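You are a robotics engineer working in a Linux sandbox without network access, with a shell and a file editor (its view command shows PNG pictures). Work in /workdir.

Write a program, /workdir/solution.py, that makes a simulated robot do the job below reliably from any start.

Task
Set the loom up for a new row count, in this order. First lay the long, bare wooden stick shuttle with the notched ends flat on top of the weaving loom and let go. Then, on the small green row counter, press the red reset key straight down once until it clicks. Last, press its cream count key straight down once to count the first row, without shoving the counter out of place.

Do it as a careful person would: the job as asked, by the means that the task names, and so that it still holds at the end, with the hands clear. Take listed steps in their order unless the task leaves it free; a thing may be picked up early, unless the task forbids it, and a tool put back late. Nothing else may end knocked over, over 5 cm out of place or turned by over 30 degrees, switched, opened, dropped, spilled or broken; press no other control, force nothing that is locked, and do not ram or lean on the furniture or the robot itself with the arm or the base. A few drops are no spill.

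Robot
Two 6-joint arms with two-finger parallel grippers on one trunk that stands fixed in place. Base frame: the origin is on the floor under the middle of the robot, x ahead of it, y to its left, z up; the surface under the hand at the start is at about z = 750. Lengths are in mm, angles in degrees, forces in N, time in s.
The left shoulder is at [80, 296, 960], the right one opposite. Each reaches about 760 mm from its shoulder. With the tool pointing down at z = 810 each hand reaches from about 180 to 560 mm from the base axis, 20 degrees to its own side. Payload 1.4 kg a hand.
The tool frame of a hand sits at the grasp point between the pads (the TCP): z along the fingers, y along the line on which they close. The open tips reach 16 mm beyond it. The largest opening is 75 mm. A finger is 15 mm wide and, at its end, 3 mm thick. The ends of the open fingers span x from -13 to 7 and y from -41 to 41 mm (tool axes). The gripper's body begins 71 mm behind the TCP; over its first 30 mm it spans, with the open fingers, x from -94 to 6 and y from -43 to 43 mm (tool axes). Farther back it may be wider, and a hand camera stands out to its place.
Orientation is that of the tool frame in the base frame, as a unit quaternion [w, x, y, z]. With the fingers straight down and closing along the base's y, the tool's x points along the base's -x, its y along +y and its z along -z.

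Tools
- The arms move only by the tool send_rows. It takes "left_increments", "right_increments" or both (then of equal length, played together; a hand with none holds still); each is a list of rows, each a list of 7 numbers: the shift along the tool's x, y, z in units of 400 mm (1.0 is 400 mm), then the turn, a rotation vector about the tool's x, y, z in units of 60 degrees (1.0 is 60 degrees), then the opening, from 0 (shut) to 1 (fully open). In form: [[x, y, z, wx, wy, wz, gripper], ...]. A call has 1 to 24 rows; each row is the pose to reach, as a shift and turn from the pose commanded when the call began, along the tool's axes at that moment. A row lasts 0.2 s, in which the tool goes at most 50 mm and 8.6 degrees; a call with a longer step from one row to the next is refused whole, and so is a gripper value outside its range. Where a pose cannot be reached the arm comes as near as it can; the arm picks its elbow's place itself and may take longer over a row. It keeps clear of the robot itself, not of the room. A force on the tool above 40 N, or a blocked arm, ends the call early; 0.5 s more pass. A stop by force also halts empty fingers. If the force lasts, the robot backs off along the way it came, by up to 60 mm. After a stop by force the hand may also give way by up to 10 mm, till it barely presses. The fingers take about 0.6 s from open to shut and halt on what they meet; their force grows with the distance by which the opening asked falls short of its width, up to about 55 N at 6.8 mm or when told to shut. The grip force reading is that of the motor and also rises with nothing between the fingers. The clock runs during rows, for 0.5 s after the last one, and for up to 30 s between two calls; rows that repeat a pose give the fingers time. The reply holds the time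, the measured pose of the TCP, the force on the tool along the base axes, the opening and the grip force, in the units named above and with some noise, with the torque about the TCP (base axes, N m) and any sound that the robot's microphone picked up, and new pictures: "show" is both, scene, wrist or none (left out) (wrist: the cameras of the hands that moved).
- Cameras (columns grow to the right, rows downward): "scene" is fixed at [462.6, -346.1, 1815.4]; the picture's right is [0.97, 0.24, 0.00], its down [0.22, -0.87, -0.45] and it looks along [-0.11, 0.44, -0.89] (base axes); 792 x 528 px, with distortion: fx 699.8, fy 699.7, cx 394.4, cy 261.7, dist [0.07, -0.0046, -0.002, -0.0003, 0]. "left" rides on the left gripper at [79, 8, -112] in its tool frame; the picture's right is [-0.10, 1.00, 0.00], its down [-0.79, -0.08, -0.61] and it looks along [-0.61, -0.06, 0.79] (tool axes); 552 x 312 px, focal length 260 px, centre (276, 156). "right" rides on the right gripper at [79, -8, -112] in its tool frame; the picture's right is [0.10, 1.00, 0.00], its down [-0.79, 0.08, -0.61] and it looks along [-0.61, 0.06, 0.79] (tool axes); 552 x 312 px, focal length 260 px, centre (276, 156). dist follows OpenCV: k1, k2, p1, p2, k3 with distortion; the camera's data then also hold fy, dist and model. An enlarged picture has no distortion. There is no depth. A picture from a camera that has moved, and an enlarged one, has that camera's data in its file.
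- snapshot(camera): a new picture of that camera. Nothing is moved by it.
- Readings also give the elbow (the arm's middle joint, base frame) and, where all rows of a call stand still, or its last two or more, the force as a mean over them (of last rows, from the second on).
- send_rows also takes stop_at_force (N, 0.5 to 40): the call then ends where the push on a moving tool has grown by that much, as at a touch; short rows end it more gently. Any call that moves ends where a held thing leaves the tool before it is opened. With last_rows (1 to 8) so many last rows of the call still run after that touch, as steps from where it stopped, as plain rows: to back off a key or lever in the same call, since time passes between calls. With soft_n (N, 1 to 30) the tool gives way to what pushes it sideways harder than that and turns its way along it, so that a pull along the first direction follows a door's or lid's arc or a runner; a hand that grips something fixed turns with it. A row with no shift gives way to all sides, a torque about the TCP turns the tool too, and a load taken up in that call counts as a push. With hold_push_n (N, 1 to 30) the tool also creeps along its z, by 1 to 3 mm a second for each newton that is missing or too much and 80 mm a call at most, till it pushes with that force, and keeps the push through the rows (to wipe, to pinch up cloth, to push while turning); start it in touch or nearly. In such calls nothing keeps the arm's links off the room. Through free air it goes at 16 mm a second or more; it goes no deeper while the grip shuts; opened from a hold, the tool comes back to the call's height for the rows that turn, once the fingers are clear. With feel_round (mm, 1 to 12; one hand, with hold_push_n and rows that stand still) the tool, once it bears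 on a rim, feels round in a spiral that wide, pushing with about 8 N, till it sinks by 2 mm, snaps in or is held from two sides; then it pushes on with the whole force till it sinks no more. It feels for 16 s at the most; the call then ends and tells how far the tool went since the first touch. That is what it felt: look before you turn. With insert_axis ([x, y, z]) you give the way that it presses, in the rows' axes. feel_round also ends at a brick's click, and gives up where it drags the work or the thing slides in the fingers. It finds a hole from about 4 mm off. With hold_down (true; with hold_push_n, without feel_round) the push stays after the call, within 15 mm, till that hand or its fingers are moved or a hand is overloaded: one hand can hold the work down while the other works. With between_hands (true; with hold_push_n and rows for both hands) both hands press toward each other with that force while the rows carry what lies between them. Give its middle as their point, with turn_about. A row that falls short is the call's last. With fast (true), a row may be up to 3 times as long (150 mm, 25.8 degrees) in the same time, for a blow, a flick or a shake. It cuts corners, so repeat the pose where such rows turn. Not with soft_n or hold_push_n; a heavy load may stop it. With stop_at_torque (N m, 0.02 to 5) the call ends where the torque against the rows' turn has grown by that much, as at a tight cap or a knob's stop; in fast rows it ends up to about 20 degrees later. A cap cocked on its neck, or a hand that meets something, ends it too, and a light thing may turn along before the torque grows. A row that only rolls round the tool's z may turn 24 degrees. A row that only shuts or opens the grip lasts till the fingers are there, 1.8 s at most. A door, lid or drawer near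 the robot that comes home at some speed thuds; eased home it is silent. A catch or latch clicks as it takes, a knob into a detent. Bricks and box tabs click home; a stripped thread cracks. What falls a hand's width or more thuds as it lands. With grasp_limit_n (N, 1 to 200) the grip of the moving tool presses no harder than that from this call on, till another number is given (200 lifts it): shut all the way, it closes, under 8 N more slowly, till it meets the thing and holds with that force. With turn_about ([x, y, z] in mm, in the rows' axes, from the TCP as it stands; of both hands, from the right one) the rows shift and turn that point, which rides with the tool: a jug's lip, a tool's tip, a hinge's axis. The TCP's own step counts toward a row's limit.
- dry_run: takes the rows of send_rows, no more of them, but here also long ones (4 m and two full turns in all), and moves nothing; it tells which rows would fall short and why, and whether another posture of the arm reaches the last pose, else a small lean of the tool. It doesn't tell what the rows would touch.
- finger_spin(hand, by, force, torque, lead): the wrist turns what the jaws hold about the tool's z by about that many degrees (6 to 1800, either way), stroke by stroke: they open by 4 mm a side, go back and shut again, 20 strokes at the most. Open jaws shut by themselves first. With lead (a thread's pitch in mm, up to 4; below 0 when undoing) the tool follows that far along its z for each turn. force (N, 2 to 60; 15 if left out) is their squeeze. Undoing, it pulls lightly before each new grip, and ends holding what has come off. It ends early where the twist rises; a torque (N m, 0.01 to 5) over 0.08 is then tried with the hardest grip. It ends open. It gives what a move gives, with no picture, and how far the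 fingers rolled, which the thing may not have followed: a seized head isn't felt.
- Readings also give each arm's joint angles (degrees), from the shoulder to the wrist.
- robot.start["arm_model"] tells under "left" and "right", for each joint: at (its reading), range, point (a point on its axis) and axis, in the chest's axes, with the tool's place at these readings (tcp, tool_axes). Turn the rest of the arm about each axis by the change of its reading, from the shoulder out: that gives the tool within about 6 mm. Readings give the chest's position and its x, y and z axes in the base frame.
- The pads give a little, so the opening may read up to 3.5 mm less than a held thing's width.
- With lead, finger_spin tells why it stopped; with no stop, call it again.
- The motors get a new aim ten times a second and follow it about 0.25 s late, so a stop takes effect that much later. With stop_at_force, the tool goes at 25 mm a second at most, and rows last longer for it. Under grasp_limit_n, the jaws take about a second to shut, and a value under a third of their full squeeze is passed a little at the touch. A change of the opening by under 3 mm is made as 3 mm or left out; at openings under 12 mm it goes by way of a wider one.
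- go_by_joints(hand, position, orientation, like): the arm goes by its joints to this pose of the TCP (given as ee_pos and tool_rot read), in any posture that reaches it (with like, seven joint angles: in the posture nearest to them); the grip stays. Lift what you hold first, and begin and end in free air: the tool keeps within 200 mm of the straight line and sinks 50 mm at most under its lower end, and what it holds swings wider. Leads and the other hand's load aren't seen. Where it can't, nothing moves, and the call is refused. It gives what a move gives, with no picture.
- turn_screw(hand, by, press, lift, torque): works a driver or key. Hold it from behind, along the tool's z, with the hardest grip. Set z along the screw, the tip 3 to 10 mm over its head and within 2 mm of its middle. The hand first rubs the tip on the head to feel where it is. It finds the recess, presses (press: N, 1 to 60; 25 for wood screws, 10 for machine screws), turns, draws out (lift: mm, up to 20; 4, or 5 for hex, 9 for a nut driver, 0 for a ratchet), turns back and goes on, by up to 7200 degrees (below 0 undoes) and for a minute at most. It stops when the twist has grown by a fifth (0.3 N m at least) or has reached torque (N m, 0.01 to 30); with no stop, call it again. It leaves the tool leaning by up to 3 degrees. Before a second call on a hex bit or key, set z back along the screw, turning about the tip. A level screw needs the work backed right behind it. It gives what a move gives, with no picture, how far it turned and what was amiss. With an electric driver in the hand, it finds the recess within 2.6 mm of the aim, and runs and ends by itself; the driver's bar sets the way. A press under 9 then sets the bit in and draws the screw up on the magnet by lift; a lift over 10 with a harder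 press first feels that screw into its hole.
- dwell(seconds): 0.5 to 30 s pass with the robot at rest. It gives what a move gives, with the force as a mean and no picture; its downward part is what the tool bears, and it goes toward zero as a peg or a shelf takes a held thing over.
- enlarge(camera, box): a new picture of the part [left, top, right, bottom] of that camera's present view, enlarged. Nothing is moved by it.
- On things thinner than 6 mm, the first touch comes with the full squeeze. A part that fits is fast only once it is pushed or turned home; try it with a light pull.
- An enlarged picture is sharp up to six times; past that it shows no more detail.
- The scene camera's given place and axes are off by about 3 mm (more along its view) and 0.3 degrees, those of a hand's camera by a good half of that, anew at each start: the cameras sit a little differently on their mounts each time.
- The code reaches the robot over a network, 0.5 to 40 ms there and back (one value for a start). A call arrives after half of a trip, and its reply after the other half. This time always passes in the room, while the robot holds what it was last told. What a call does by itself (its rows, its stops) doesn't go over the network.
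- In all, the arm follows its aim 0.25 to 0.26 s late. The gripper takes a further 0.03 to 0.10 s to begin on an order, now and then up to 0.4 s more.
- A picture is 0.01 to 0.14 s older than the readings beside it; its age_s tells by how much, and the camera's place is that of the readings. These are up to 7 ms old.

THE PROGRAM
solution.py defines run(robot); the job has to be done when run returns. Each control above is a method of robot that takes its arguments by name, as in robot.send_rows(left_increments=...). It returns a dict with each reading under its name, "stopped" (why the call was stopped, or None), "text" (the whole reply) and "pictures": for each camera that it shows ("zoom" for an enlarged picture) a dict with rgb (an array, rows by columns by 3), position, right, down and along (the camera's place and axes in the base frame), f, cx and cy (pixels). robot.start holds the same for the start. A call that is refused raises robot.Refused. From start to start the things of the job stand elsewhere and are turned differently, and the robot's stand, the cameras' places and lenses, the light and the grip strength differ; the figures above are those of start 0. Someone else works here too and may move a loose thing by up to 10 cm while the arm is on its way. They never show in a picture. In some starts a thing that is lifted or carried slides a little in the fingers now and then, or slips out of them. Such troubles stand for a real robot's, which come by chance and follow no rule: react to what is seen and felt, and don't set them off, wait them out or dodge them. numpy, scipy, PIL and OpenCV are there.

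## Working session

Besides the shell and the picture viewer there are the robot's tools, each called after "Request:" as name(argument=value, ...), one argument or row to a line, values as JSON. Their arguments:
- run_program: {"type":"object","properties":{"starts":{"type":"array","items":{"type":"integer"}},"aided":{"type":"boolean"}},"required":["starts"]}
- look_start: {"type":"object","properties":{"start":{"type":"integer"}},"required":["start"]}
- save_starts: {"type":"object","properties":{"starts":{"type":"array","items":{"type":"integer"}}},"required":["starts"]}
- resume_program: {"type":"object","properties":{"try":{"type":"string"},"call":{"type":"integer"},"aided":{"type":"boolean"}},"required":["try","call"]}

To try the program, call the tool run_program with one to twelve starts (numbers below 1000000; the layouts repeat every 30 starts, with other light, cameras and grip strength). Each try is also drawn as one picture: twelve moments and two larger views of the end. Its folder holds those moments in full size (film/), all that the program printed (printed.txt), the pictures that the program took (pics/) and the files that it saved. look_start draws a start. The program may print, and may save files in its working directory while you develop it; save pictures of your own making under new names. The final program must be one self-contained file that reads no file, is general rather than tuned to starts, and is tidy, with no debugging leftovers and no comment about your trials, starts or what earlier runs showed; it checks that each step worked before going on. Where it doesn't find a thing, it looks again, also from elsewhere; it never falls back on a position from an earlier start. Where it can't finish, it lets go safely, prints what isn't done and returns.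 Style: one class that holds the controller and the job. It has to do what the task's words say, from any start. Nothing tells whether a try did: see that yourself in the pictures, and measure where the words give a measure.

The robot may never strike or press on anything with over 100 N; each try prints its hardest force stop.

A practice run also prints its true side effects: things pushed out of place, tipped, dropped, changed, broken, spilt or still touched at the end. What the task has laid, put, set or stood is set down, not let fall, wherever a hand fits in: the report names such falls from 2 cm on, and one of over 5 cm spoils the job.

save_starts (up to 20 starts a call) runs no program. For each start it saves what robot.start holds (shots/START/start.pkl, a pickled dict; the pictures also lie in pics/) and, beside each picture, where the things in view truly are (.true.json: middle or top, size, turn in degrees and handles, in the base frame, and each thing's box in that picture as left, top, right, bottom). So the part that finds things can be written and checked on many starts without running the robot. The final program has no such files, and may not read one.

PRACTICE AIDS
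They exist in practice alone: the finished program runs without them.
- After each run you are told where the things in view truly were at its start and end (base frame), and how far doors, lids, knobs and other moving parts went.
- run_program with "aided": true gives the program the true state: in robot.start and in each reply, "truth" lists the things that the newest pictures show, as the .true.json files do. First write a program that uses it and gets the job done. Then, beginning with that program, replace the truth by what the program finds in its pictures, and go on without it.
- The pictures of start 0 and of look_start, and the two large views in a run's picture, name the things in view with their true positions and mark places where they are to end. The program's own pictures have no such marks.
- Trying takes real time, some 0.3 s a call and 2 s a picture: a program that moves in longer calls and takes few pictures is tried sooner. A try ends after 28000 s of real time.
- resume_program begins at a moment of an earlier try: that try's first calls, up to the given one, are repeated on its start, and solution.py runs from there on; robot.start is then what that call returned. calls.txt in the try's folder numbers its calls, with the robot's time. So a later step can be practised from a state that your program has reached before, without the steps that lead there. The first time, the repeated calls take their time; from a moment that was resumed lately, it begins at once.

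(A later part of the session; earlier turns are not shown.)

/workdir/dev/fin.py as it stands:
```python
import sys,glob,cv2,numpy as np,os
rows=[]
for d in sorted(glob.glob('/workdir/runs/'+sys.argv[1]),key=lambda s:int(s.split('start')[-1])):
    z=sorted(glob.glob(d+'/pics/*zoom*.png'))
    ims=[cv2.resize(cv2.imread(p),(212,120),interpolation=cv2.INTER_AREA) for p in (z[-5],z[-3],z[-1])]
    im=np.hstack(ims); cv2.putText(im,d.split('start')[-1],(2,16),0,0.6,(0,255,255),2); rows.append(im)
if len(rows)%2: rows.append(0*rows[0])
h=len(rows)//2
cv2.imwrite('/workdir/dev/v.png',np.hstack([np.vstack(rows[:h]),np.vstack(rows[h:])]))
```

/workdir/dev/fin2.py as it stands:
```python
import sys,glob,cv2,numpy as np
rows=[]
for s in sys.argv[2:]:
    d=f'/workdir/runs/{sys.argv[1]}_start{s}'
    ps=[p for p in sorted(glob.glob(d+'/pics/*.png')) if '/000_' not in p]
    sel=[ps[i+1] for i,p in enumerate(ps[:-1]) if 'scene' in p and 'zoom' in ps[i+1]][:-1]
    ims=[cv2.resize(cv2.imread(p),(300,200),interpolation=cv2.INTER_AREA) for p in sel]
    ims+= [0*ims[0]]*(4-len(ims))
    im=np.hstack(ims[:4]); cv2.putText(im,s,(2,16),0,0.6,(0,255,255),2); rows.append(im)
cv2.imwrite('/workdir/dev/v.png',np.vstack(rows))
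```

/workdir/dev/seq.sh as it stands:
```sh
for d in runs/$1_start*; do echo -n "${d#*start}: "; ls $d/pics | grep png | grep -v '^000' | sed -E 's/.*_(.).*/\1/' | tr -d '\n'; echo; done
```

View /workdir/dev/v.png

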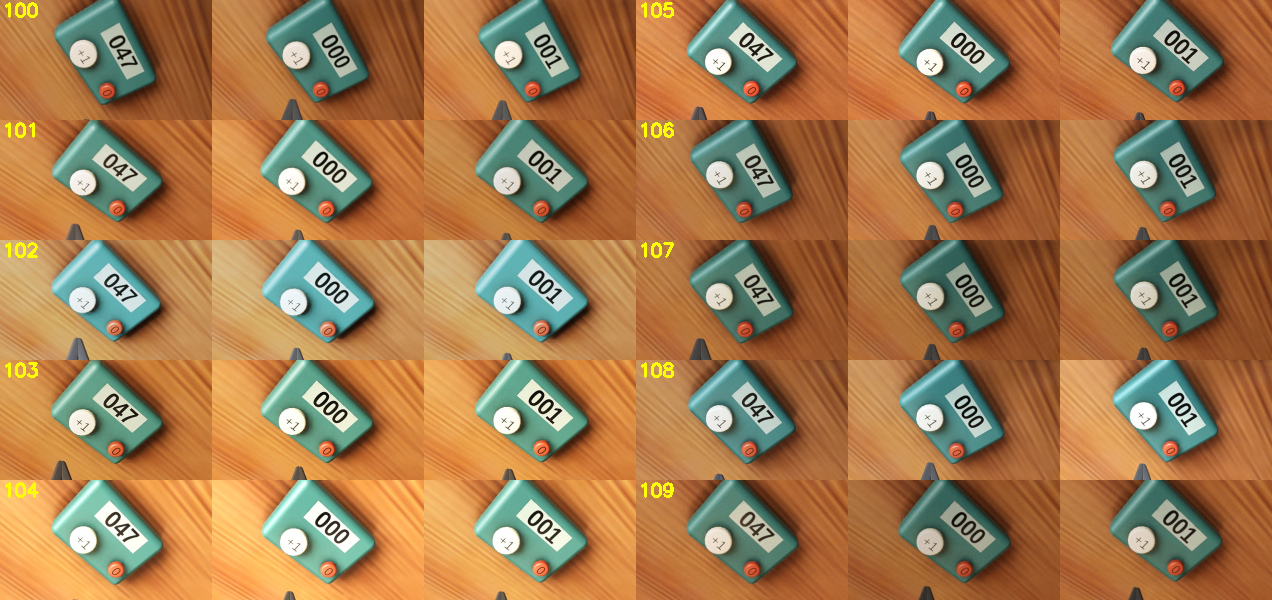

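Request:
run_program(
  starts=[110,111,112,113,114,115,116,117,118,119],
)

```text
start 110: the program ran to its end; ended at 103 s after 94 calls; force stops 0; side effects: none; picture: runs/025_start110/film.png
truly, at the start (base frame, mm): long stick shuttle middle [480.0, 11.0, 753.0], turned 6.0 degrees; weaving loom middle [494.0, 294.0, 763.0], turned -14.0 degrees; row counter reset key middle [301.0, -10.0, 771.0], slid to -0.0 (shut 0.0, open 2.0); row counter count key middle [301.0, -44.0, 771.0], slid to -0.0 (shut 0.0, open 2.0); kitchen scale middle [340.0, -510.0, 759.0], turned 90.0 degrees; kitchen scale tare button middle [426.0, -455.0, 769.0], slid to -0.0 (shut 0.0, open 2.0); rubber stamp middle [540.0, -440.0, 789.0], turned 95.0 degrees; small shuttle with beige yarn middle [354.0, -304.0, 755.0], turned -170.0 degrees; yellow weft yarn middle [327.0, 196.0, 768.0]; yellow weft yarn middle [330.0, 195.0, 768.0]; knot of waste yarn middle [466.0, -333.0, 758.0]; yellow weft yarn middle [353.0, 199.0, 766.0]; yellow weft yarn middle [352.0, 200.0, 766.0]; yellow weft yarn middle [338.0, 215.0, 758.0]; yellow weft yarn middle [341.0, 211.0, 759.0]; cloth beam wing nut middle [236.0, 179.0, 764.0], turned to 0.0 degrees (shut 0.0, open 180.0)
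truly, at the end (base frame, mm): long stick shuttle middle [515.0, 297.0, 774.0], turned 76.0 degrees; weaving loom middle [494.0, 294.0, 763.0], turned -14.0 degrees; row counter reset key middle [301.0, -10.0, 771.0], slid to -0.0 (shut 0.0, open 2.0); row counter count key middle [301.0, -44.0, 771.0], slid to -0.0 (shut 0.0, open 2.0); kitchen scale middle [340.0, -510.0, 759.0], turned 90.0 degrees; small green yarn ball middle [351.0, 573.0, 764.0]; thin cream skein middle [300.0, 637.0, 763.0]; speckled white skein middle [269.0, 701.0, 771.0]; white skein middle [403.0, 618.0, 769.0]; kitchen scale tare button middle [426.0, -455.0, 769.0], slid to -0.0 (shut 0.0, open 2.0); pale green skein middle [313.0, 710.0, 766.0]; small red skein middle [360.0, 713.0, 758.0]; thick straw skein middle [367.0, 745.0, 777.0]; small shuttle with beige yarn middle [354.0, -304.0, 755.0], turned -170.0 degrees; small shuttle with white yarn middle [342.0, -252.0, 755.0], turned -174.0 degrees; knot of waste yarn middle [466.0, -333.0, 758.0]
truly, parts that move: row counter reset key slides from 0 (shut) to 2 (open) mm: -0 at the start, -0 to 1.5 on the way, -0 at the end; row counter count key slides from 0 (shut) to 2 (open) mm: -0 at the start, -0 to 1.5 on the way, -0 at the end; kitchen scale tare button slides from 0 (shut) to 2 (open) mm: -0 at the start, -0 to -0 on the way, -0 at the end; cloth beam wing nut turns from 0 (shut) to 180 (open) degrees: 0 at the start, 0 to 0 on the way, 0 at the end; warp beam wing nut turns from 0 (shut) to 180 (open) degrees: 0 at the start, 0 to 0 on the way, 0 at the end
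The shuttle lies on the loom and the counter is at row 1.

start 111: the program ran to its end; ended at 257 s after 202 calls; force stops 0; side effects: none; picture: runs/025_start111/film.png
truly, at the start (base frame, mm): long stick shuttle middle [597.0, -35.0, 753.0], turned -169.0 degrees; weaving loom middle [494.0, 244.0, 763.0], turned -14.0 degrees; row counter reset key middle [301.0, -60.0, 771.0], slid to -0.0 (shut 0.0, open 2.0); row counter count key middle [301.0, -94.0, 771.0], slid to -0.0 (shut 0.0, open 2.0); yellow weft yarn middle [330.0, 145.0, 768.0]; yellow weft yarn middle [327.0, 146.0, 768.0]; yellow weft yarn middle [353.0, 149.0, 766.0]; yellow weft yarn middle [352.0, 150.0, 766.0]; row counter middle [290.0, -80.0, 759.0], turned 90.0 degrees; yellow weft yarn middle [341.0, 161.0, 759.0]; yellow weft yarn middle [338.0, 165.0, 758.0]; copper weaving needle middle [326.0, 55.0, 753.0], turned -87.0 degrees; white weft yarn middle [383.0, 104.0, 757.0]; white weft yarn middle [385.0, 104.0, 757.0]; copper weaving needle middle [413.0, 57.0, 752.0], turned 6.0 degrees; small shuttle with yellow yarn middle [330.0, -250.0, 755.0], turned -178.0 degrees
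truly, at the end (base frame, mm): long stick shuttle middle [521.0, 254.0, 774.0], turned -105.0 degrees; weaving loom middle [494.0, 244.0, 763.0], turned -14.0 degrees; row counter reset key middle [301.0, -60.0, 771.0], slid to -0.0 (shut 0.0, open 2.0); row counter count key middle [301.0, -94.0, 771.0], slid to -0.0 (shut 0.0, open 2.0); thin cream skein middle [301.0, 587.0, 763.0]; speckled white skein middle [269.0, 651.0, 771.0]; kitchen scale middle [340.0, -560.0, 759.0], turned 90.0 degrees; small green yarn ball middle [351.0, 522.0, 764.0]; pale green skein middle [313.0, 660.0, 766.0]; white skein middle [403.0, 568.0, 769.0]; small red skein middle [361.0, 663.0, 758.0]; thick straw skein middle [367.0, 694.0, 777.0]; kitchen scale tare button middle [426.0, -505.0, 769.0], slid to -0.0 (shut 0.0, open 2.0); small shuttle with beige yarn middle [354.0, -354.0, 755.0], turned -170.0 degrees; grey and orange skein middle [351.0, 784.0, 767.0]; small shuttle with white yarn middle [342.0, -302.0, 755.0], turned -174.0 degrees
truly, parts that move: row counter reset key slides from 0 (shut) to 2 (open) mm: -0 at the start, -0 to 1.5 on the way, -0 at the end; row counter count key slides from 0 (shut) to 2 (open) mm: -0 at the start, -0 to 1.5 on the way, -0 at the end; kitchen scale tare button slides from 0 (shut) to 2 (open) mm: -0 at the start, -0 to -0 on the way, -0 at the end; warp beam wing nut turns from 0 (shut) to 180 (open) degrees: 0 at the start, 0 to 0 on the way, 0 at the end; cloth beam wing nut turns from 0 (shut) to 180 (open) degrees: 0 at the start, 0 to 0 on the way, 0 at the end
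The shuttle lies on the loom and the counter is at row 1.

start 112: the program ran to its end; ended at 277 s after 181 calls; force stops 0; side effects: none; picture: runs/025_start112/film.png
truly, at the start (base frame, mm): long stick shuttle middle [636.0, -55.0, 753.0], turned -3.0 degrees; weaving loom middle [544.0, 244.0, 763.0], turned -14.0 degrees; row counter reset key middle [351.0, -60.0, 771.0], slid to -0.0 (shut 0.0, open 2.0); row counter count key middle [351.0, -94.0, 771.0], slid to -0.0 (shut 0.0, open 2.0); row counter middle [340.0, -80.0, 759.0], turned 90.0 degrees; small shuttle with yellow yarn middle [380.0, -250.0, 755.0], turned -178.0 degrees; cloth beam wing nut middle [286.0, 129.0, 764.0], turned to 0.0 degrees (shut 0.0, open 180.0); yellow weft yarn middle [377.0, 146.0, 768.0]; yellow weft yarn middle [380.0, 145.0, 768.0]; small shuttle with white yarn middle [392.0, -302.0, 755.0], turned -174.0 degrees; yellow weft yarn middle [403.0, 149.0, 766.0]; yellow weft yarn middle [402.0, 150.0, 766.0]; yellow weft yarn middle [388.0, 165.0, 758.0]; yellow weft yarn middle [391.0, 161.0, 759.0]; copper weaving needle middle [376.0, 55.0, 753.0], turned -87.0 degrees; long silver weaving needle middle [560.0, -175.0, 752.0], turned 90.0 degrees
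truly, at the end (base frame, mm): long stick shuttle middle [543.0, 252.0, 775.0], turned 76.0 degrees; weaving loom middle [544.0, 244.0, 763.0], turned -14.0 degrees; row counter reset key middle [351.0, -60.0, 771.0], slid to -0.0 (shut 0.0, open 2.0); row counter count key middle [351.0, -94.0, 771.0], slid to -0.0 (shut 0.0, open 2.0); speckled white skein middle [319.0, 651.0, 771.0]; thin cream skein middle [351.0, 587.0, 763.0]; kitchen scale middle [390.0, -560.0, 759.0], turned 90.0 degrees; small green yarn ball middle [401.0, 522.0, 764.0]; pale green skein middle [363.0, 660.0, 766.0]; white skein middle [453.0, 568.0, 769.0]; kitchen scale tare button middle [476.0, -505.0, 769.0], slid to -0.0 (shut 0.0, open 2.0); thick straw skein middle [417.0, 694.0, 777.0]; small shuttle with beige yarn middle [404.0, -354.0, 755.0], turned -170.0 degrees; small shuttle with white yarn middle [392.0, -302.0, 755.0], turned -174.0 degrees; knot of waste yarn middle [515.0, -383.0, 758.0]; small shuttle with yellow yarn middle [380.0, -250.0, 755.0], turned -178.0 degrees
truly, parts that move: row counter reset key slides from 0 (shut) to 2 (open) mm: -0 at the start, -0 to 1.5 on the way, -0 at the end; row counter count key slides from 0 (shut) to 2 (open) mm: -0 at the start, -0 to 1.5 on the way, -0 at the end; cloth beam wing nut turns from 0 (shut) to 180 (open) degrees: 0 at the start, 0 to 0 on the way, 0 at the end; kitchen scale tare button slides from 0 (shut) to 2 (open) mm: -0 at the start, -0 to -0 on the way, -0 at the end; warp beam wing nut turns from 0 (shut) to 180 (open) degrees: 0 at the start, 0 to 0 on the way, 0 at the end
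The shuttle lies on the loom and the counter is at row 1.

start 113: the program ran to its end; ended at 116 s after 97 calls; force stops 0; side effects: none; picture: runs/025_start113/film.png
truly, at the start (base frame, mm): long stick shuttle middle [508.0, -45.0, 753.0], turned -4.0 degrees; weaving loom middle [494.0, 244.0, 763.0], turned -14.0 degrees; row counter reset key middle [301.0, -60.0, 771.0], slid to -0.0 (shut 0.0, open 2.0); row counter count key middle [301.0, -94.0, 771.0], slid to -0.0 (shut 0.0, open 2.0); yellow weft yarn middle [327.0, 146.0, 768.0]; yellow weft yarn middle [330.0, 145.0, 768.0]; yellow weft yarn middle [353.0, 149.0, 766.0]; yellow weft yarn middle [352.0, 150.0, 766.0]; yellow weft yarn middle [341.0, 161.0, 759.0]; yellow weft yarn middle [338.0, 165.0, 758.0]; cloth beam wing nut middle [236.0, 129.0, 764.0], turned to 0.0 degrees (shut 0.0, open 180.0); white weft yarn middle [383.0, 104.0, 757.0]; white weft yarn middle [385.0, 105.0, 757.0]; copper weaving needle middle [326.0, 55.0, 753.0], turned -87.0 degrees; copper weaving needle middle [413.0, 57.0, 752.0], turned 6.0 degrees; row counter middle [290.0, -80.0, 759.0], turned 90.0 degrees
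truly, at the end (base frame, mm): long stick shuttle middle [521.0, 250.0, 774.0], turned 77.0 degrees; weaving loom middle [494.0, 244.0, 763.0], turned -14.0 degrees; row counter reset key middle [301.0, -60.0, 771.0], slid to -0.0 (shut 0.0, open 2.0); row counter count key middle [301.0, -94.0, 771.0], slid to -0.0 (shut 0.0, open 2.0); thin cream skein middle [300.0, 587.0, 763.0]; speckled white skein middle [269.0, 651.0, 771.0]; kitchen scale middle [340.0, -560.0, 759.0], turned 90.0 degrees; small green yarn ball middle [351.0, 523.0, 764.0]; pale green skein middle [313.0, 660.0, 766.0]; white skein middle [403.0, 568.0, 769.0]; small red skein middle [360.0, 663.0, 758.0]; thick straw skein middle [367.0, 695.0, 777.0]; kitchen scale tare button middle [426.0, -505.0, 769.0], slid to -0.0 (shut 0.0, open 2.0); small shuttle with beige yarn middle [354.0, -354.0, 755.0], turned -170.0 degrees; grey and orange skein middle [351.0, 784.0, 767.0]; small shuttle with white yarn middle [342.0, -302.0, 755.0], turned -174.0 degrees
truly, parts that move: row counter reset key slides from 0 (shut) to 2 (open) mm: -0 at the start, -0 to 1.5 on the way, -0 at the end; row counter count key slides from 0 (shut) to 2 (open) mm: -0 at the start, -0 to 1.5 on the way, -0 at the end; cloth beam wing nut turns from 0 (shut) to 180 (open) degrees: 0 at the start, 0 to 0 on the way, 0 at the end; kitchen scale tare button slides from 0 (shut) to 2 (open) mm: -0 at the start, -0 to -0 on the way, -0 at the end; warp beam wing nut turns from 0 (shut) to 180 (open) degrees: 0 at the start, 0 to 0 on the way, 0 at the end
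The shuttle lies on the loom and the counter is at row 1.

start 114: the program ran to its end; ended at 105 s after 92 calls; force stops 0; side effects: none; picture: runs/025_start114/film.png
truly, at the start (base frame, mm): long stick shuttle middle [560.0, -48.0, 753.0], turned -17.0 degrees; weaving loom middle [544.0, 244.0, 763.0], turned -14.0 degrees; row counter reset key middle [351.0, -60.0, 771.0], slid to -0.0 (shut 0.0, open 2.0); row counter count key middle [351.0, -94.0, 771.0], slid to -0.0 (shut 0.0, open 2.0); yellow weft yarn middle [377.0, 146.0, 768.0]; yellow weft yarn middle [380.0, 145.0, 768.0]; yellow weft yarn middle [403.0, 149.0, 766.0]; yellow weft yarn middle [402.0, 150.0, 766.0]; yellow weft yarn middle [388.0, 165.0, 758.0]; yellow weft yarn middle [391.0, 161.0, 759.0]; small shuttle with yellow yarn middle [380.0, -250.0, 755.0], turned -178.0 degrees; row counter middle [340.0, -80.0, 759.0], turned 90.0 degrees; white weft yarn middle [433.0, 104.0, 757.0]; white weft yarn middle [435.0, 104.0, 757.0]; small shuttle with white yarn middle [392.0, -302.0, 755.0], turned -174.0 degrees; copper weaving needle middle [376.0, 55.0, 753.0], turned -87.0 degrees
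truly, at the end (base frame, mm): long stick shuttle middle [566.0, 246.0, 774.0], turned 76.0 degrees; weaving loom middle [544.0, 244.0, 763.0], turned -14.0 degrees; row counter reset key middle [351.0, -60.0, 771.0], slid to -0.0 (shut 0.0, open 2.0); row counter count key middle [351.0, -94.0, 771.0], slid to -0.0 (shut 0.0, open 2.0); thin cream skein middle [351.0, 587.0, 763.0]; speckled white skein middle [319.0, 651.0, 771.0]; kitchen scale middle [390.0, -560.0, 759.0], turned 90.0 degrees; small green yarn ball middle [401.0, 522.0, 764.0]; pale green skein middle [363.0, 660.0, 766.0]; white skein middle [453.0, 568.0, 769.0]; thick straw skein middle [417.0, 694.0, 777.0]; kitchen scale tare button middle [476.0, -505.0, 769.0], slid to -0.0 (shut 0.0, open 2.0); small shuttle with beige yarn middle [404.0, -354.0, 755.0], turned -170.0 degrees; small shuttle with white yarn middle [392.0, -302.0, 755.0], turned -174.0 degrees; small shuttle with yellow yarn middle [380.0, -250.0, 755.0], turned -178.0 degrees; knot of waste yarn middle [515.0, -383.0, 758.0]
truly, parts that move: row counter reset key slides from 0 (shut) to 2 (open) mm: -0 at the start, -0 to 1.5 on the way, -0 at the end; row counter count key slides from 0 (shut) to 2 (open) mm: -0 at the start, -0 to 1.5 on the way, -0 at the end; warp beam wing nut turns from 0 (shut) to 180 (open) degrees: 0 at the start, 0 to 0 on the way, 0 at the end; cloth beam wing nut turns from 0 (shut) to 180 (open) degrees: 0 at the start, 0 to 0 on the way, 0 at the end; kitchen scale tare button slides from 0 (shut) to 2 (open) mm: -0 at the start, -0 to -0 on the way, -0 at the end
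The shuttle lies on the loom and the counter is at row 1.

start 115: the program ran to its end; ended at 107 s after 90 calls; force stops 0; side effects: none; picture: runs/025_start115/film.png
truly, at the start (base frame, mm): long stick shuttle middle [523.0, 19.0, 753.0], turned 172.0 degrees; weaving loom middle [544.0, 294.0, 763.0], turned -14.0 degrees; row counter reset key middle [351.0, -10.0, 771.0], slid to -0.0 (shut 0.0, open 2.0); row counter count key middle [351.0, -44.0, 771.0], slid to -0.0 (shut 0.0, open 2.0); row counter middle [340.0, -30.0, 759.0], turned 90.0 degrees; yellow weft yarn middle [377.0, 196.0, 768.0]; yellow weft yarn middle [380.0, 195.0, 768.0]; yellow weft yarn middle [403.0, 199.0, 766.0]; yellow weft yarn middle [402.0, 200.0, 766.0]; yellow weft yarn middle [388.0, 215.0, 758.0]; yellow weft yarn middle [391.0, 211.0, 759.0]; small shuttle with yellow yarn middle [380.0, -200.0, 755.0], turned -178.0 degrees; cloth beam wing nut middle [286.0, 179.0, 764.0], turned to 0.0 degrees (shut 0.0, open 180.0); copper weaving needle middle [376.0, 105.0, 753.0], turned -87.0 degrees; white weft yarn middle [433.0, 154.0, 757.0]; white weft yarn middle [435.0, 154.0, 757.0]
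truly, at the end (base frame, mm): long stick shuttle middle [569.0, 291.0, 774.0], turned -104.0 degrees; weaving loom middle [544.0, 294.0, 763.0], turned -14.0 degrees; row counter reset key middle [351.0, -10.0, 771.0], slid to -0.0 (shut 0.0, open 2.0); row counter count key middle [351.0, -44.0, 771.0], slid to -0.0 (shut 0.0, open 2.0); thin cream skein middle [351.0, 637.0, 763.0]; kitchen scale middle [390.0, -510.0, 759.0], turned 90.0 degrees; small green yarn ball middle [401.0, 572.0, 764.0]; speckled white skein middle [319.0, 701.0, 771.0]; pale green skein middle [363.0, 710.0, 766.0]; white skein middle [453.0, 618.0, 769.0]; kitchen scale tare button middle [476.0, -455.0, 769.0], slid to -0.0 (shut 0.0, open 2.0); thick straw skein middle [417.0, 744.0, 777.0]; small shuttle with beige yarn middle [404.0, -304.0, 755.0], turned -170.0 degrees; small shuttle with white yarn middle [392.0, -252.0, 755.0], turned -174.0 degrees; cloth beam wing nut middle [286.0, 179.0, 764.0], turned to 0.0 degrees (shut 0.0, open 180.0); yellow weft yarn middle [388.0, 215.0, 758.0]
truly, parts that move: row counter reset key slides from 0 (shut) to 2 (open) mm: -0 at the start, -0 to 1.5 on the way, -0 at the end; row counter count key slides from 0 (shut) to 2 (open) mm: -0 at the start, -0 to 1.5 on the way, -0 at the end; cloth beam wing nut turns from 0 (shut) to 180 (open) degrees: 0 at the start, 0 to 0 on the way, 0 at the end; kitchen scale tare button slides from 0 (shut) to 2 (open) mm: -0 at the start, -0 to -0 on the way, -0 at the end; warp beam wing nut turns from 0 (shut) to 180 (open) degrees: 0 at the start, 0 to 0 on the way, 0 at the end
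The shuttle lies on the loom and the counter is at row 1.

start 116: the program ran to its end; ended at 115 s after 92 calls; force stops 0; side effects: none; picture: runs/025_start116/film.png
truly, at the start (base frame, mm): long stick shuttle middle [476.0, -40.0, 753.0], turned -11.0 degrees; weaving loom middle [444.0, 244.0, 763.0], turned -14.0 degrees; row counter reset key middle [251.0, -60.0, 771.0], slid to -0.0 (shut 0.0, open 2.0); row counter count key middle [251.0, -94.0, 771.0], slid to -0.0 (shut 0.0, open 2.0); row counter middle [240.0, -80.0, 759.0], turned 90.0 degrees; small shuttle with yellow yarn middle [280.0, -250.0, 755.0], turned -178.0 degrees; long silver weaving needle middle [460.0, -175.0, 752.0], turned 90.0 degrees; copper weaving needle middle [276.0, 55.0, 753.0], turned -87.0 degrees; copper weaving needle middle [363.0, 57.0, 752.0], turned 6.0 degrees; yellow weft yarn middle [280.0, 145.0, 768.0]; yellow weft yarn middle [277.0, 146.0, 768.0]; yellow weft yarn middle [303.0, 149.0, 766.0]; yellow weft yarn middle [302.0, 150.0, 766.0]; small shuttle with white yarn middle [292.0, -302.0, 755.0], turned -174.0 degrees; yellow weft yarn middle [291.0, 161.0, 759.0]; yellow weft yarn middle [288.0, 165.0, 758.0]
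truly, at the end (base frame, mm): long stick shuttle middle [474.0, 246.0, 774.0], turned 76.0 degrees; weaving loom middle [444.0, 244.0, 763.0], turned -14.0 degrees; row counter reset key middle [251.0, -60.0, 771.0], slid to -0.0 (shut 0.0, open 2.0); row counter count key middle [251.0, -94.0, 771.0], slid to -0.0 (shut 0.0, open 2.0); thin cream skein middle [251.0, 587.0, 763.0]; small green yarn ball middle [301.0, 522.0, 764.0]; kitchen scale middle [290.0, -560.0, 759.0], turned 90.0 degrees; speckled white skein middle [219.0, 651.0, 771.0]; white skein middle [353.0, 568.0, 769.0]; pale green skein middle [263.0, 660.0, 766.0]; kitchen scale tare button middle [376.0, -505.0, 769.0], slid to -0.0 (shut 0.0, open 2.0); small red skein middle [311.0, 663.0, 758.0]; thick straw skein middle [317.0, 694.0, 777.0]; small shuttle with beige yarn middle [304.0, -354.0, 755.0], turned -170.0 degrees; knot of waste yarn middle [415.0, -383.0, 758.0]; small shuttle with white yarn middle [292.0, -302.0, 755.0], turned -174.0 degrees
truly, parts that move: row counter reset key slides from 0 (shut) to 2 (open) mm: -0 at the start, -0 to 1.5 on the way, -0 at the end; row counter count key slides from 0 (shut) to 2 (open) mm: -0 at the start, -0 to 1.5 on the way, -0 at the end; kitchen scale tare button slides from 0 (shut) to 2 (open) mm: -0 at the start, -0 to -0 on the way, -0 at the end; warp beam wing nut turns from 0 (shut) to 180 (open) degrees: 0 at the start, 0 to 0 on the way, 0 at the end; cloth beam wing nut turns from 0 (shut) to 180 (open) degrees: 0 at the start, 0 to 0 on the way, 0 at the end
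The shuttle lies on the loom and the counter is at row 1.

start 117: the program ran to its end; ended at 198 s after 164 calls; force stops 0; side effects: none; picture: runs/025_start117/film.png
truly, at the start (base frame, mm): long stick shuttle middle [553.0, -42.0, 753.0], turned 17.0 degrees; weaving loom middle [494.0, 244.0, 763.0], turned -14.0 degrees; row counter reset key middle [301.0, -60.0, 771.0], slid to -0.0 (shut 0.0, open 2.0); row counter count key middle [301.0, -94.0, 771.0], slid to -0.0 (shut 0.0, open 2.0); yellow weft yarn middle [327.0, 146.0, 768.0]; yellow weft yarn middle [330.0, 145.0, 768.0]; yellow weft yarn middle [353.0, 149.0, 766.0]; yellow weft yarn middle [352.0, 150.0, 766.0]; cloth beam wing nut middle [236.0, 129.0, 764.0], turned to 0.0 degrees (shut 0.0, open 180.0); yellow weft yarn middle [338.0, 165.0, 758.0]; yellow weft yarn middle [341.0, 161.0, 759.0]; row counter middle [290.0, -80.0, 759.0], turned 90.0 degrees; white weft yarn middle [383.0, 104.0, 757.0]; white weft yarn middle [385.0, 105.0, 757.0]; small shuttle with yellow yarn middle [330.0, -250.0, 755.0], turned -178.0 degrees; copper weaving needle middle [326.0, 55.0, 753.0], turned -87.0 degrees
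truly, at the end (base frame, mm): long stick shuttle middle [517.0, 250.0, 774.0], turned 76.0 degrees; weaving loom middle [494.0, 244.0, 763.0], turned -14.0 degrees; row counter reset key middle [301.0, -60.0, 771.0], slid to -0.0 (shut 0.0, open 2.0); row counter count key middle [301.0, -94.0, 771.0], slid to -0.0 (shut 0.0, open 2.0); thin cream skein middle [300.0, 587.0, 763.0]; speckled white skein middle [269.0, 651.0, 771.0]; kitchen scale middle [340.0, -560.0, 759.0], turned 90.0 degrees; small green yarn ball middle [351.0, 523.0, 764.0]; pale green skein middle [313.0, 660.0, 766.0]; white skein middle [403.0, 568.0, 769.0]; small red skein middle [360.0, 663.0, 758.0]; thick straw skein middle [367.0, 695.0, 777.0]; kitchen scale tare button middle [426.0, -505.0, 769.0], slid to -0.0 (shut 0.0, open 2.0); small shuttle with beige yarn middle [354.0, -354.0, 755.0], turned -170.0 degrees; small shuttle with white yarn middle [342.0, -302.0, 755.0], turned -174.0 degrees; grey and orange skein middle [351.0, 784.0, 767.0]
truly, parts that move: row counter reset key slides from 0 (shut) to 2 (open) mm: -0 at the start, -0 to 1.5 on the way, -0 at the end; row counter count key slides from 0 (shut) to 2 (open) mm: -0 at the start, -0 to 1.5 on the way, -0 at the end; cloth beam wing nut turns from 0 (shut) to 180 (open) degrees: 0 at the start, 0 to 0 on the way, 0 at the end; kitchen scale tare button slides from 0 (shut) to 2 (open) mm: -0 at the start, -0 to -0 on the way, -0 at the end; warp beam wing nut turns from 0 (shut) to 180 (open) degrees: 0 at the start, 0 to 0 on the way, 0 at the end
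The shuttle lies on the loom and the counter is at row 1.

start 118: the program ran to its end; ended at 116 s after 98 calls; force stops 0; side effects: none; picture: runs/025_start118/film.png
truly, at the start (base frame, mm): long stick shuttle middle [450.0, -83.0, 753.0], turned -95.0 degrees; weaving loom middle [494.0, 294.0, 763.0], turned -14.0 degrees; row counter reset key middle [301.0, -10.0, 771.0], slid to -0.0 (shut 0.0, open 2.0); row counter count key middle [301.0, -44.0, 771.0], slid to -0.0 (shut 0.0, open 2.0); yellow weft yarn middle [330.0, 195.0, 768.0]; yellow weft yarn middle [353.0, 199.0, 766.0]; yellow weft yarn middle [327.0, 196.0, 768.0]; yellow weft yarn middle [352.0, 200.0, 766.0]; kitchen scale middle [340.0, -510.0, 759.0], turned 90.0 degrees; white weft yarn middle [383.0, 154.0, 757.0]; white weft yarn middle [385.0, 155.0, 757.0]; yellow weft yarn middle [341.0, 211.0, 759.0]; yellow weft yarn middle [338.0, 215.0, 758.0]; kitchen scale tare button middle [426.0, -455.0, 769.0], slid to -0.0 (shut 0.0, open 2.0); copper weaving needle middle [326.0, 105.0, 753.0], turned -87.0 degrees; copper weaving needle middle [413.0, 107.0, 752.0], turned 6.0 degrees
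truly, at the end (base frame, mm): long stick shuttle middle [522.0, 307.0, 774.0], turned -104.0 degrees; weaving loom middle [494.0, 294.0, 763.0], turned -14.0 degrees; row counter reset key middle [301.0, -10.0, 771.0], slid to -0.0 (shut 0.0, open 2.0); row counter count key middle [301.0, -44.0, 771.0], slid to -0.0 (shut 0.0, open 2.0); kitchen scale middle [340.0, -510.0, 759.0], turned 90.0 degrees; thin cream skein middle [300.0, 637.0, 763.0]; small green yarn ball middle [351.0, 573.0, 764.0]; speckled white skein middle [269.0, 701.0, 771.0]; white skein middle [403.0, 618.0, 769.0]; pale green skein middle [313.0, 710.0, 766.0]; kitchen scale tare button middle [426.0, -455.0, 769.0], slid to -0.0 (shut 0.0, open 2.0); small red skein middle [360.0, 713.0, 758.0]; thick straw skein middle [367.0, 745.0, 777.0]; small shuttle with beige yarn middle [354.0, -304.0, 755.0], turned -170.0 degrees; small shuttle with white yarn middle [342.0, -252.0, 755.0], turned -174.0 degrees; grey and orange skein middle [351.0, 834.0, 767.0]
truly, parts that move: row counter reset key slides from 0 (shut) to 2 (open) mm: -0 at the start, -0 to 1.5 on the way, -0 at the end; row counter count key slides from 0 (shut) to 2 (open) mm: -0 at the start, -0 to 1.5 on the way, -0 at the end; kitchen scale tare button slides from 0 (shut) to 2 (open) mm: -0 at the start, -0 to -0 on the way, -0 at the end; cloth beam wing nut turns from 0 (shut) to 180 (open) degrees: 0 at the start, 0 to 0 on the way, 0 at the end
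The shuttle lies on the loom and the counter is at row 1.

start 119: the program ran to its end; ended at 112 s after 95 calls; force stops 0; side effects: none; picture: runs/025_start119/film.png
truly, at the start (base frame, mm): long stick shuttle middle [429.0, -33.0, 753.0], turned -3.0 degrees; weaving loom middle [444.0, 244.0, 763.0], turned -14.0 degrees; row counter reset key middle [251.0, -60.0, 771.0], slid to -0.0 (shut 0.0, open 2.0); row counter count key middle [251.0, -94.0, 771.0], slid to -0.0 (shut 0.0, open 2.0); row counter middle [240.0, -80.0, 759.0], turned 90.0 degrees; yellow weft yarn middle [280.0, 145.0, 768.0]; copper weaving needle middle [276.0, 55.0, 753.0], turned -87.0 degrees; yellow weft yarn middle [277.0, 146.0, 768.0]; yellow weft yarn middle [303.0, 149.0, 766.0]; yellow weft yarn middle [302.0, 150.0, 766.0]; small shuttle with yellow yarn middle [280.0, -250.0, 755.0], turned -178.0 degrees; copper weaving needle middle [363.0, 57.0, 752.0], turned 6.0 degrees; long silver weaving needle middle [460.0, -175.0, 752.0], turned 90.0 degrees; yellow weft yarn middle [291.0, 161.0, 759.0]; white weft yarn middle [333.0, 104.0, 757.0]; white weft yarn middle [335.0, 104.0, 757.0]
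truly, at the end (base frame, mm): long stick shuttle middle [475.0, 251.0, 774.0], turned 76.0 degrees; weaving loom middle [444.0, 244.0, 763.0], turned -14.0 degrees; row counter reset key middle [251.0, -60.0, 771.0], slid to -0.0 (shut 0.0, open 2.0); row counter count key middle [251.0, -94.0, 771.0], slid to -0.0 (shut 0.0, open 2.0); thin cream skein middle [251.0, 587.0, 763.0]; small green yarn ball middle [301.0, 522.0, 764.0]; kitchen scale middle [290.0, -560.0, 759.0], turned 90.0 degrees; speckled white skein middle [219.0, 651.0, 771.0]; pale green skein middle [263.0, 660.0, 766.0]; white skein middle [353.0, 568.0, 769.0]; small red skein middle [311.0, 663.0, 758.0]; kitchen scale tare button middle [376.0, -505.0, 769.0], slid to -0.0 (shut 0.0, open 2.0); thick straw skein middle [317.0, 694.0, 777.0]; small shuttle with beige yarn middle [304.0, -354.0, 755.0], turned -170.0 degrees; grey and orange skein middle [301.0, 784.0, 767.0]; small shuttle with white yarn middle [292.0, -302.0, 755.0], turned -174.0 degrees
truly, parts that move: row counter reset key slides from 0 (shut) to 2 (open) mm: -0 at the start, -0 to 1.5 on the way, -0 at the end; row counter count key slides from 0 (shut) to 2 (open) mm: -0 at the start, -0 to 1.5 on the way, -0 at the end; warp beam wing nut turns from 0 (shut) to 180 (open) degrees: 0 at the start, 0 to 0 on the way, 0 at the end; cloth beam wing nut turns from 0 (shut) to 180 (open) degrees: 0 at the start, 0 to 0 on the way, 0 at the end; kitchen scale tare button slides from 0 (shut) to 2 (open) mm: -0 at the start, -0 to -0 on the way, -0 at the end
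The shuttle lies on the loom and the counter is at row 1.
```

```bash
cd /workdir && sh dev/seq.sh 025; python3 dev/fin.py '025_*'; cp dev/v.png dev/v2.png; sed -i 's/ims+= \[0\*ims\[0\]\]\*(4-len(ims))/ims+= [0*ims[0]]*(5-len(ims))/; s/ims\[:4\]/ims[:5]/; s/(300,200)/(270,180)/' dev/fin2.py; python3 dev/fin2.py 025 111 112 117
```

```text
110: szzzllllllllszszrrzrzrzrzrz
111: szzzrrszzzrrrrrrszzzllszzzllllllllszszrrzrzrzrzrz
112: szzzrrzszzzrrszzzrrrrrrszzzllllllllszszrrzrzrzrzrz
113: szzzllllllllszszrrzrzrzrzrz
114: szzzllllllllszszrrzrzrzrzrz
115: szzzllllllllszszrrzrzrzrzrz
116: szzzllllllllszszrrzrzrzrzrz
117: szzzrrrrrrszzzllzszzzllllllllszszrrzrzrzrzrz
118: szzzlzlzllllllszszrrzrzrzrzrz
119: szzzllllllllszszrrzrzrzrzrz
```

View /workdir/dev/v2.png

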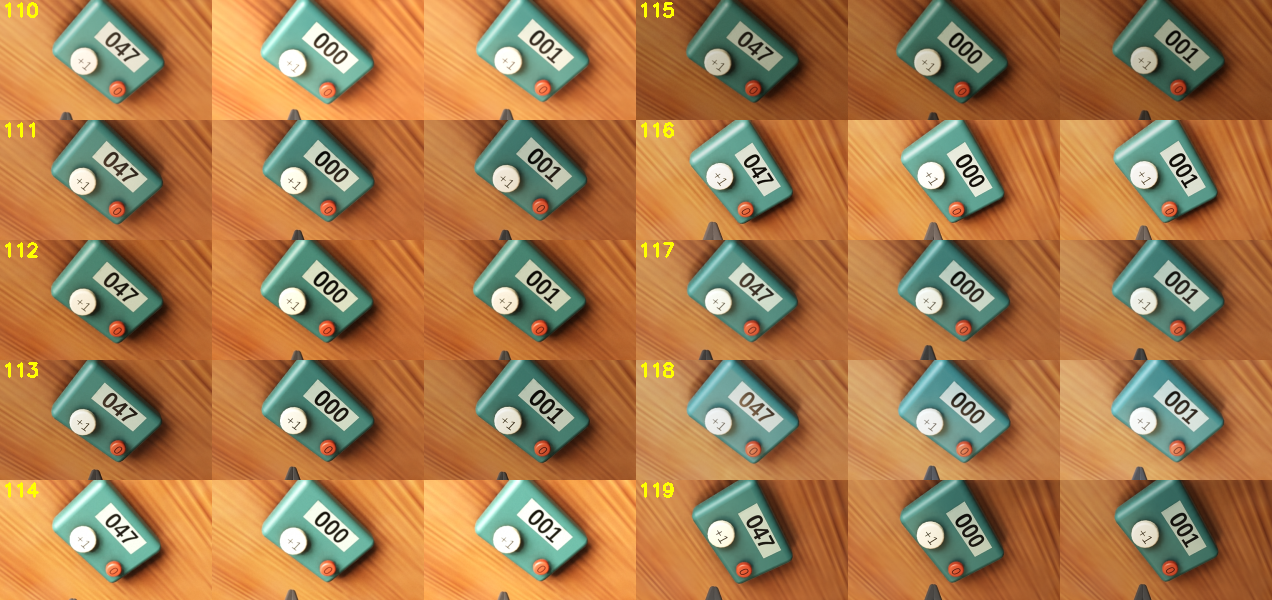

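View /workdir/dev/v.png

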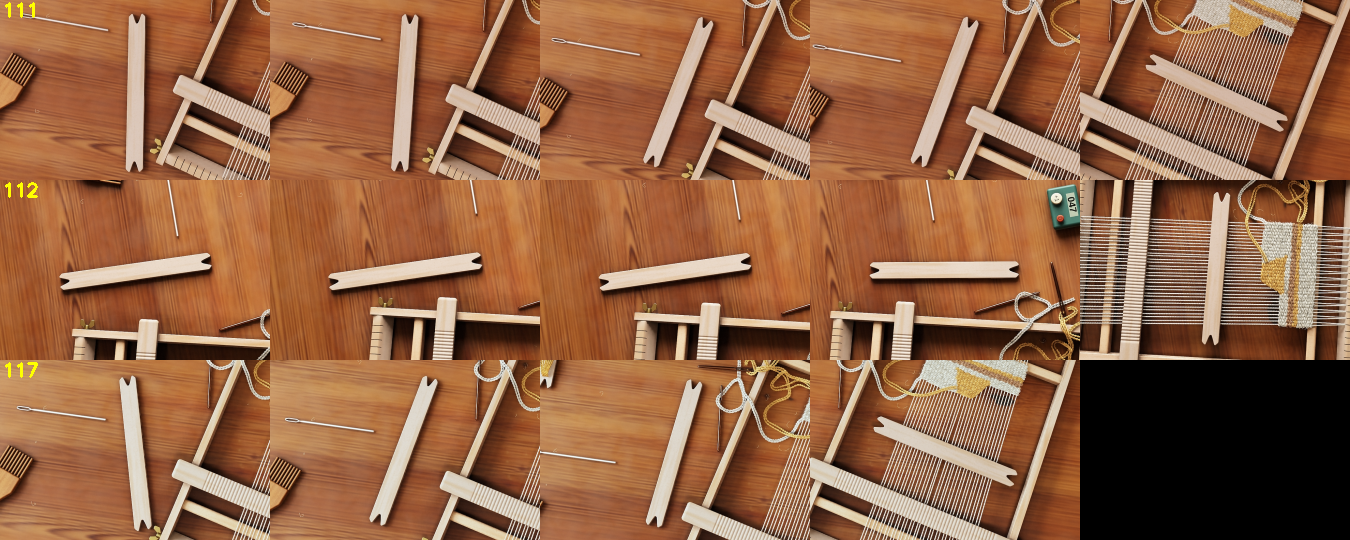

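```bash
cd /workdir && for s in 111 112; do echo "== $s"; awk '{printf "%s:%s%s ", $1, $2, ($4=="send_rows"?"":substr($4,1,2))}' runs/025_start$s/calls.txt | cut -c1-1150; echo; done; cp solution.py dev/final_025.py; cat > solution.py <<'E'
def run(robot):
    s = robot.start
    print({k: v for k, v in s.items() if k.endswith(('ee_pos', 'grip_width')) or k in ('stopped', 'time_s', 'heard')})
E
```

```text
== 111
1:3.1 2:6.2 3:6.2sn 4:16.0en 5:17.2en 6:18.3en 7:30.6 8:30.6sn 9:33.6 10:34.7 11:35.7 12:36.4 13:36.4sn 14:38.5 15:39.3 16:40.0 17:40.8 18:41.5 19:42.2 20:42.9 21:43.7 22:44.4 23:45.1 24:45.9 25:47.4 26:48.5 27:50.3 28:51.3 29:52.2 30:53.1 31:57.2 32:57.2sn 33:64.4en 34:66.1en 35:66.4en 36:75.2 37:75.2sn 38:78.0 39:79.2 40:80.2 41:80.9 42:80.9sn 43:83.0 44:83.7 45:84.5 46:85.2 47:85.9 48:86.7 49:87.4 50:88.1 51:88.8 52:89.6 53:91.1 54:92.9 55:94.1 56:94.2sn 57:95.4 58:95.4sn 59:96.9 60:96.9sn 61:98.7 62:100.0 63:101.0 64:101.7 65:102.4 66:102.5sn 67:103.6 68:104.3 69:105.2 70:106.0 71:106.7 72:107.4 73:108.2 74:108.9 75:110.4 76:111.9 77:113.0 78:114.2 79:118.4 80:118.5sn 81:120.5en 82:121.4en 83:122.0en 84:128.2 85:128.2sn 86:131.0 87:132.2 88:133.2 89:133.9 90:134.6 91:134.7sn 92:136.8 93:137.6 94:138.3 95:139.0 96:139.8 97:140.5 98:141.2 99:142.0 100:142.7 101:143.4 102:144.2 103:145.7 104:147.7 105:148.9 106:149.6 107:150.7 108:155.1 109:155.1sn 110:161.3en 111:162.2en 112:162.7en 113:168.3 114:168.3sn 115:171.2 116:172.4 117:173.3 118:174.0 119:174.8 120:174.8sn 121:177.0 122:177.7 123:178.5 124:179.2 125:179.9 126:180.7 127:18

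== 112
1:2.9 2:5.8 3:5.8sn 4:12.4en 5:13.1en 6:13.3en 7:24.4 8:24.4sn 9:27.9 10:29.1 11:29.8 12:30.6 13:31.3 14:31.3sn 15:32.5en 16:34.3 17:35.0 18:39.1 19:39.1sn 20:47.5en 21:49.0en 22:49.6en 23:79.4 24:79.4sn 25:81.2 26:82.3 27:83.2 28:84.0 29:84.0sn 30:85.7 31:86.5 32:87.2 33:88.2 34:88.9 35:89.7 36:90.4 37:91.1 38:91.8 39:92.6 40:94.5 41:97.0 42:97.9 43:98.7 44:99.7 45:104.2 46:104.2sn 47:113.0en 48:113.8en 49:114.5en 50:136.4 51:136.4sn 52:139.2 53:140.4 54:141.3 55:141.4sn 56:143.7 57:144.4 58:145.2 59:146.0 60:146.7 61:147.5 62:148.4 63:149.2 64:150.7 65:152.5 66:153.4 67:153.4sn 68:155.0 69:155.0sn 70:156.6 71:156.7sn 72:158.3 73:159.6 74:160.6 75:161.3 76:162.0 77:162.1sn 78:163.1 79:163.9 80:164.6 81:165.4 82:166.1 83:166.8 84:168.4 85:169.8 86:170.8 87:171.9 88:176.0 89:176.0sn 90:178.2en 91:179.3en 92:180.6en 93:187.4 94:187.4sn 95:190.8 96:192.2 97:193.1 98:193.8 99:193.9sn 100:196.2 101:197.0 102:197.8 103:198.5 104:199.2 105:200.0 106:200.7 107:201.4 108:202.2 109:202.9 110:203.7 111:204.4 112:205.9 113:207.7 114:208.8 115:208.9sn 116:210.7 117:210.7sn 118:212.7 119:212.7sn 120:214.8 121:214.8sn 122:216.8 123:216.8sn 124:218
```

Request:
resume_program(
  try="025_start111",
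  call=27,
)

```text
start 111: the program ran to its end; ended at 50 s after 0 calls; force stops 0; side effects: long stick shuttle was let fall 3 cm into its place; picture: runs/026_start111/film.png
truly, at the start (base frame, mm): long stick shuttle middle [597.0, -35.0, 753.0], turned -169.0 degrees; weaving loom middle [494.0, 244.0, 763.0], turned -14.0 degrees; row counter reset key middle [301.0, -60.0, 771.0], slid to -0.0 (shut 0.0, open 2.0); row counter count key middle [301.0, -94.0, 771.0], slid to -0.0 (shut 0.0, open 2.0); yellow weft yarn middle [330.0, 145.0, 768.0]; yellow weft yarn middle [327.0, 146.0, 768.0]; yellow weft yarn middle [353.0, 149.0, 766.0]; yellow weft yarn middle [352.0, 150.0, 766.0]; row counter middle [290.0, -80.0, 759.0], turned 90.0 degrees; yellow weft yarn middle [341.0, 161.0, 759.0]; yellow weft yarn middle [338.0, 165.0, 758.0]; copper weaving needle middle [326.0, 55.0, 753.0], turned -87.0 degrees; white weft yarn middle [383.0, 104.0, 757.0]; white weft yarn middle [385.0, 104.0, 757.0]; copper weaving needle middle [413.0, 57.0, 752.0], turned 6.0 degrees; small shuttle with yellow yarn middle [330.0, -250.0, 755.0], turned -178.0 degrees
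truly, at the end (base frame, mm): long stick shuttle middle [588.0, -42.0, 783.0], turned -172.0 degrees; weaving loom middle [494.0, 244.0, 763.0], turned -14.0 degrees; row counter reset key middle [301.0, -60.0, 771.0], slid to -0.0 (shut 0.0, open 2.0); row counter count key middle [301.0, -94.0, 771.0], slid to -0.0 (shut 0.0, open 2.0); long silver weaving needle middle [510.0, -175.0, 752.0], turned 90.0 degrees; warp beam wing nut middle [674.0, 19.0, 764.0], turned to 0.0 degrees (shut 0.0, open 180.0); copper weaving needle middle [413.0, 57.0, 752.0], turned 6.0 degrees; thin cream skein middle [301.0, 587.0, 763.0]; warp thread middle [550.0, 162.0, 773.0]; speckled white skein middle [269.0, 651.0, 771.0]; warp thread middle [552.0, 167.0, 773.0]; warp thread middle [553.0, 173.0, 773.0]; warp thread middle [555.0, 177.0, 773.0]; white weft yarn middle [385.0, 104.0, 757.0]; white weft yarn middle [383.0, 104.0, 757.0]; small green yarn ball middle [351.0, 522.0, 764.0]
truly, parts that move: row counter reset key slides from 0 (shut) to 2 (open) mm: -0 at the start, -0 to -0 on the way, -0 at the end; row counter count key slides from 0 (shut) to 2 (open) mm: -0 at the start, -0 to -0 on the way, -0 at the end; kitchen scale tare button slides from 0 (shut) to 2 (open) mm: -0 at the start, -0 to -0 on the way, -0 at the end; warp beam wing nut turns from 0 (shut) to 180 (open) degrees: 0 at the start, 0 to 0 on the way, 0 at the end
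{'stopped': None, 'time_s': 50.3, 'left_ee_pos': [229.0, 540.1, 958.0], 'left_grip_width': 75.1, 'right_ee_pos': [549.2, -50.8, 814.5], 'right_grip_width': 27.5}
```

Request:
resume_program(
  try="025_start111",
  call=104,
)

```text
start 111: the program ran to its end; ended at 147 s after 0 calls; force stops 0; side effects: shuttle is still touched; picture: runs/027_start111/film.png
truly, at the start (base frame, mm): long stick shuttle middle [597.0, -35.0, 753.0], turned -169.0 degrees; weaving loom middle [494.0, 244.0, 763.0], turned -14.0 degrees; row counter reset key middle [301.0, -60.0, 771.0], slid to -0.0 (shut 0.0, open 2.0); row counter count key middle [301.0, -94.0, 771.0], slid to -0.0 (shut 0.0, open 2.0); yellow weft yarn middle [330.0, 145.0, 768.0]; yellow weft yarn middle [327.0, 146.0, 768.0]; yellow weft yarn middle [353.0, 149.0, 766.0]; yellow weft yarn middle [352.0, 150.0, 766.0]; row counter middle [290.0, -80.0, 759.0], turned 90.0 degrees; yellow weft yarn middle [341.0, 161.0, 759.0]; yellow weft yarn middle [338.0, 165.0, 758.0]; copper weaving needle middle [326.0, 55.0, 753.0], turned -87.0 degrees; white weft yarn middle [383.0, 104.0, 757.0]; white weft yarn middle [385.0, 104.0, 757.0]; copper weaving needle middle [413.0, 57.0, 752.0], turned 6.0 degrees; small shuttle with yellow yarn middle [330.0, -250.0, 755.0], turned -178.0 degrees
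truly, at the end (base frame, mm): long stick shuttle middle [549.0, -20.0, 800.0], turned 170.0 degrees; weaving loom middle [494.0, 244.0, 763.0], turned -14.0 degrees; row counter reset key middle [301.0, -60.0, 771.0], slid to -0.0 (shut 0.0, open 2.0); row counter count key middle [301.0, -94.0, 771.0], slid to -0.0 (shut 0.0, open 2.0); copper weaving needle middle [413.0, 57.0, 752.0], turned 6.0 degrees; warp beam wing nut middle [674.0, 19.0, 764.0], turned to 0.0 degrees (shut 0.0, open 180.0); long silver weaving needle middle [510.0, -175.0, 752.0], turned 90.0 degrees; warp thread middle [550.0, 162.0, 773.0]; white weft yarn middle [385.0, 104.0, 757.0]; white weft yarn middle [383.0, 104.0, 757.0]; warp thread middle [552.0, 167.0, 773.0]; warp thread middle [553.0, 173.0, 773.0]; warp thread middle [555.0, 177.0, 773.0]; warp thread middle [557.0, 183.0, 773.0]; warp thread middle [558.0, 187.0, 773.0]; copper weaving needle middle [326.0, 55.0, 753.0], turned -87.0 degrees
truly, parts that move: row counter reset key slides from 0 (shut) to 2 (open) mm: -0 at the start, -0 to -0 on the way, -0 at the end; row counter count key slides from 0 (shut) to 2 (open) mm: -0 at the start, -0 to -0 on the way, -0 at the end; warp beam wing nut turns from 0 (shut) to 180 (open) degrees: 0 at the start, 0 to 0 on the way, 0 at the end; kitchen scale tare button slides from 0 (shut) to 2 (open) mm: -0 at the start, -0 to -0 on the way, -0 at the end
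{'stopped': None, 'time_s': 147.4, 'left_ee_pos': [522.3, -9.7, 813.7], 'left_grip_width': 26.1, 'right_ee_pos': [230.6, -544.0, 959.4], 'right_grip_width': 50.2}
```

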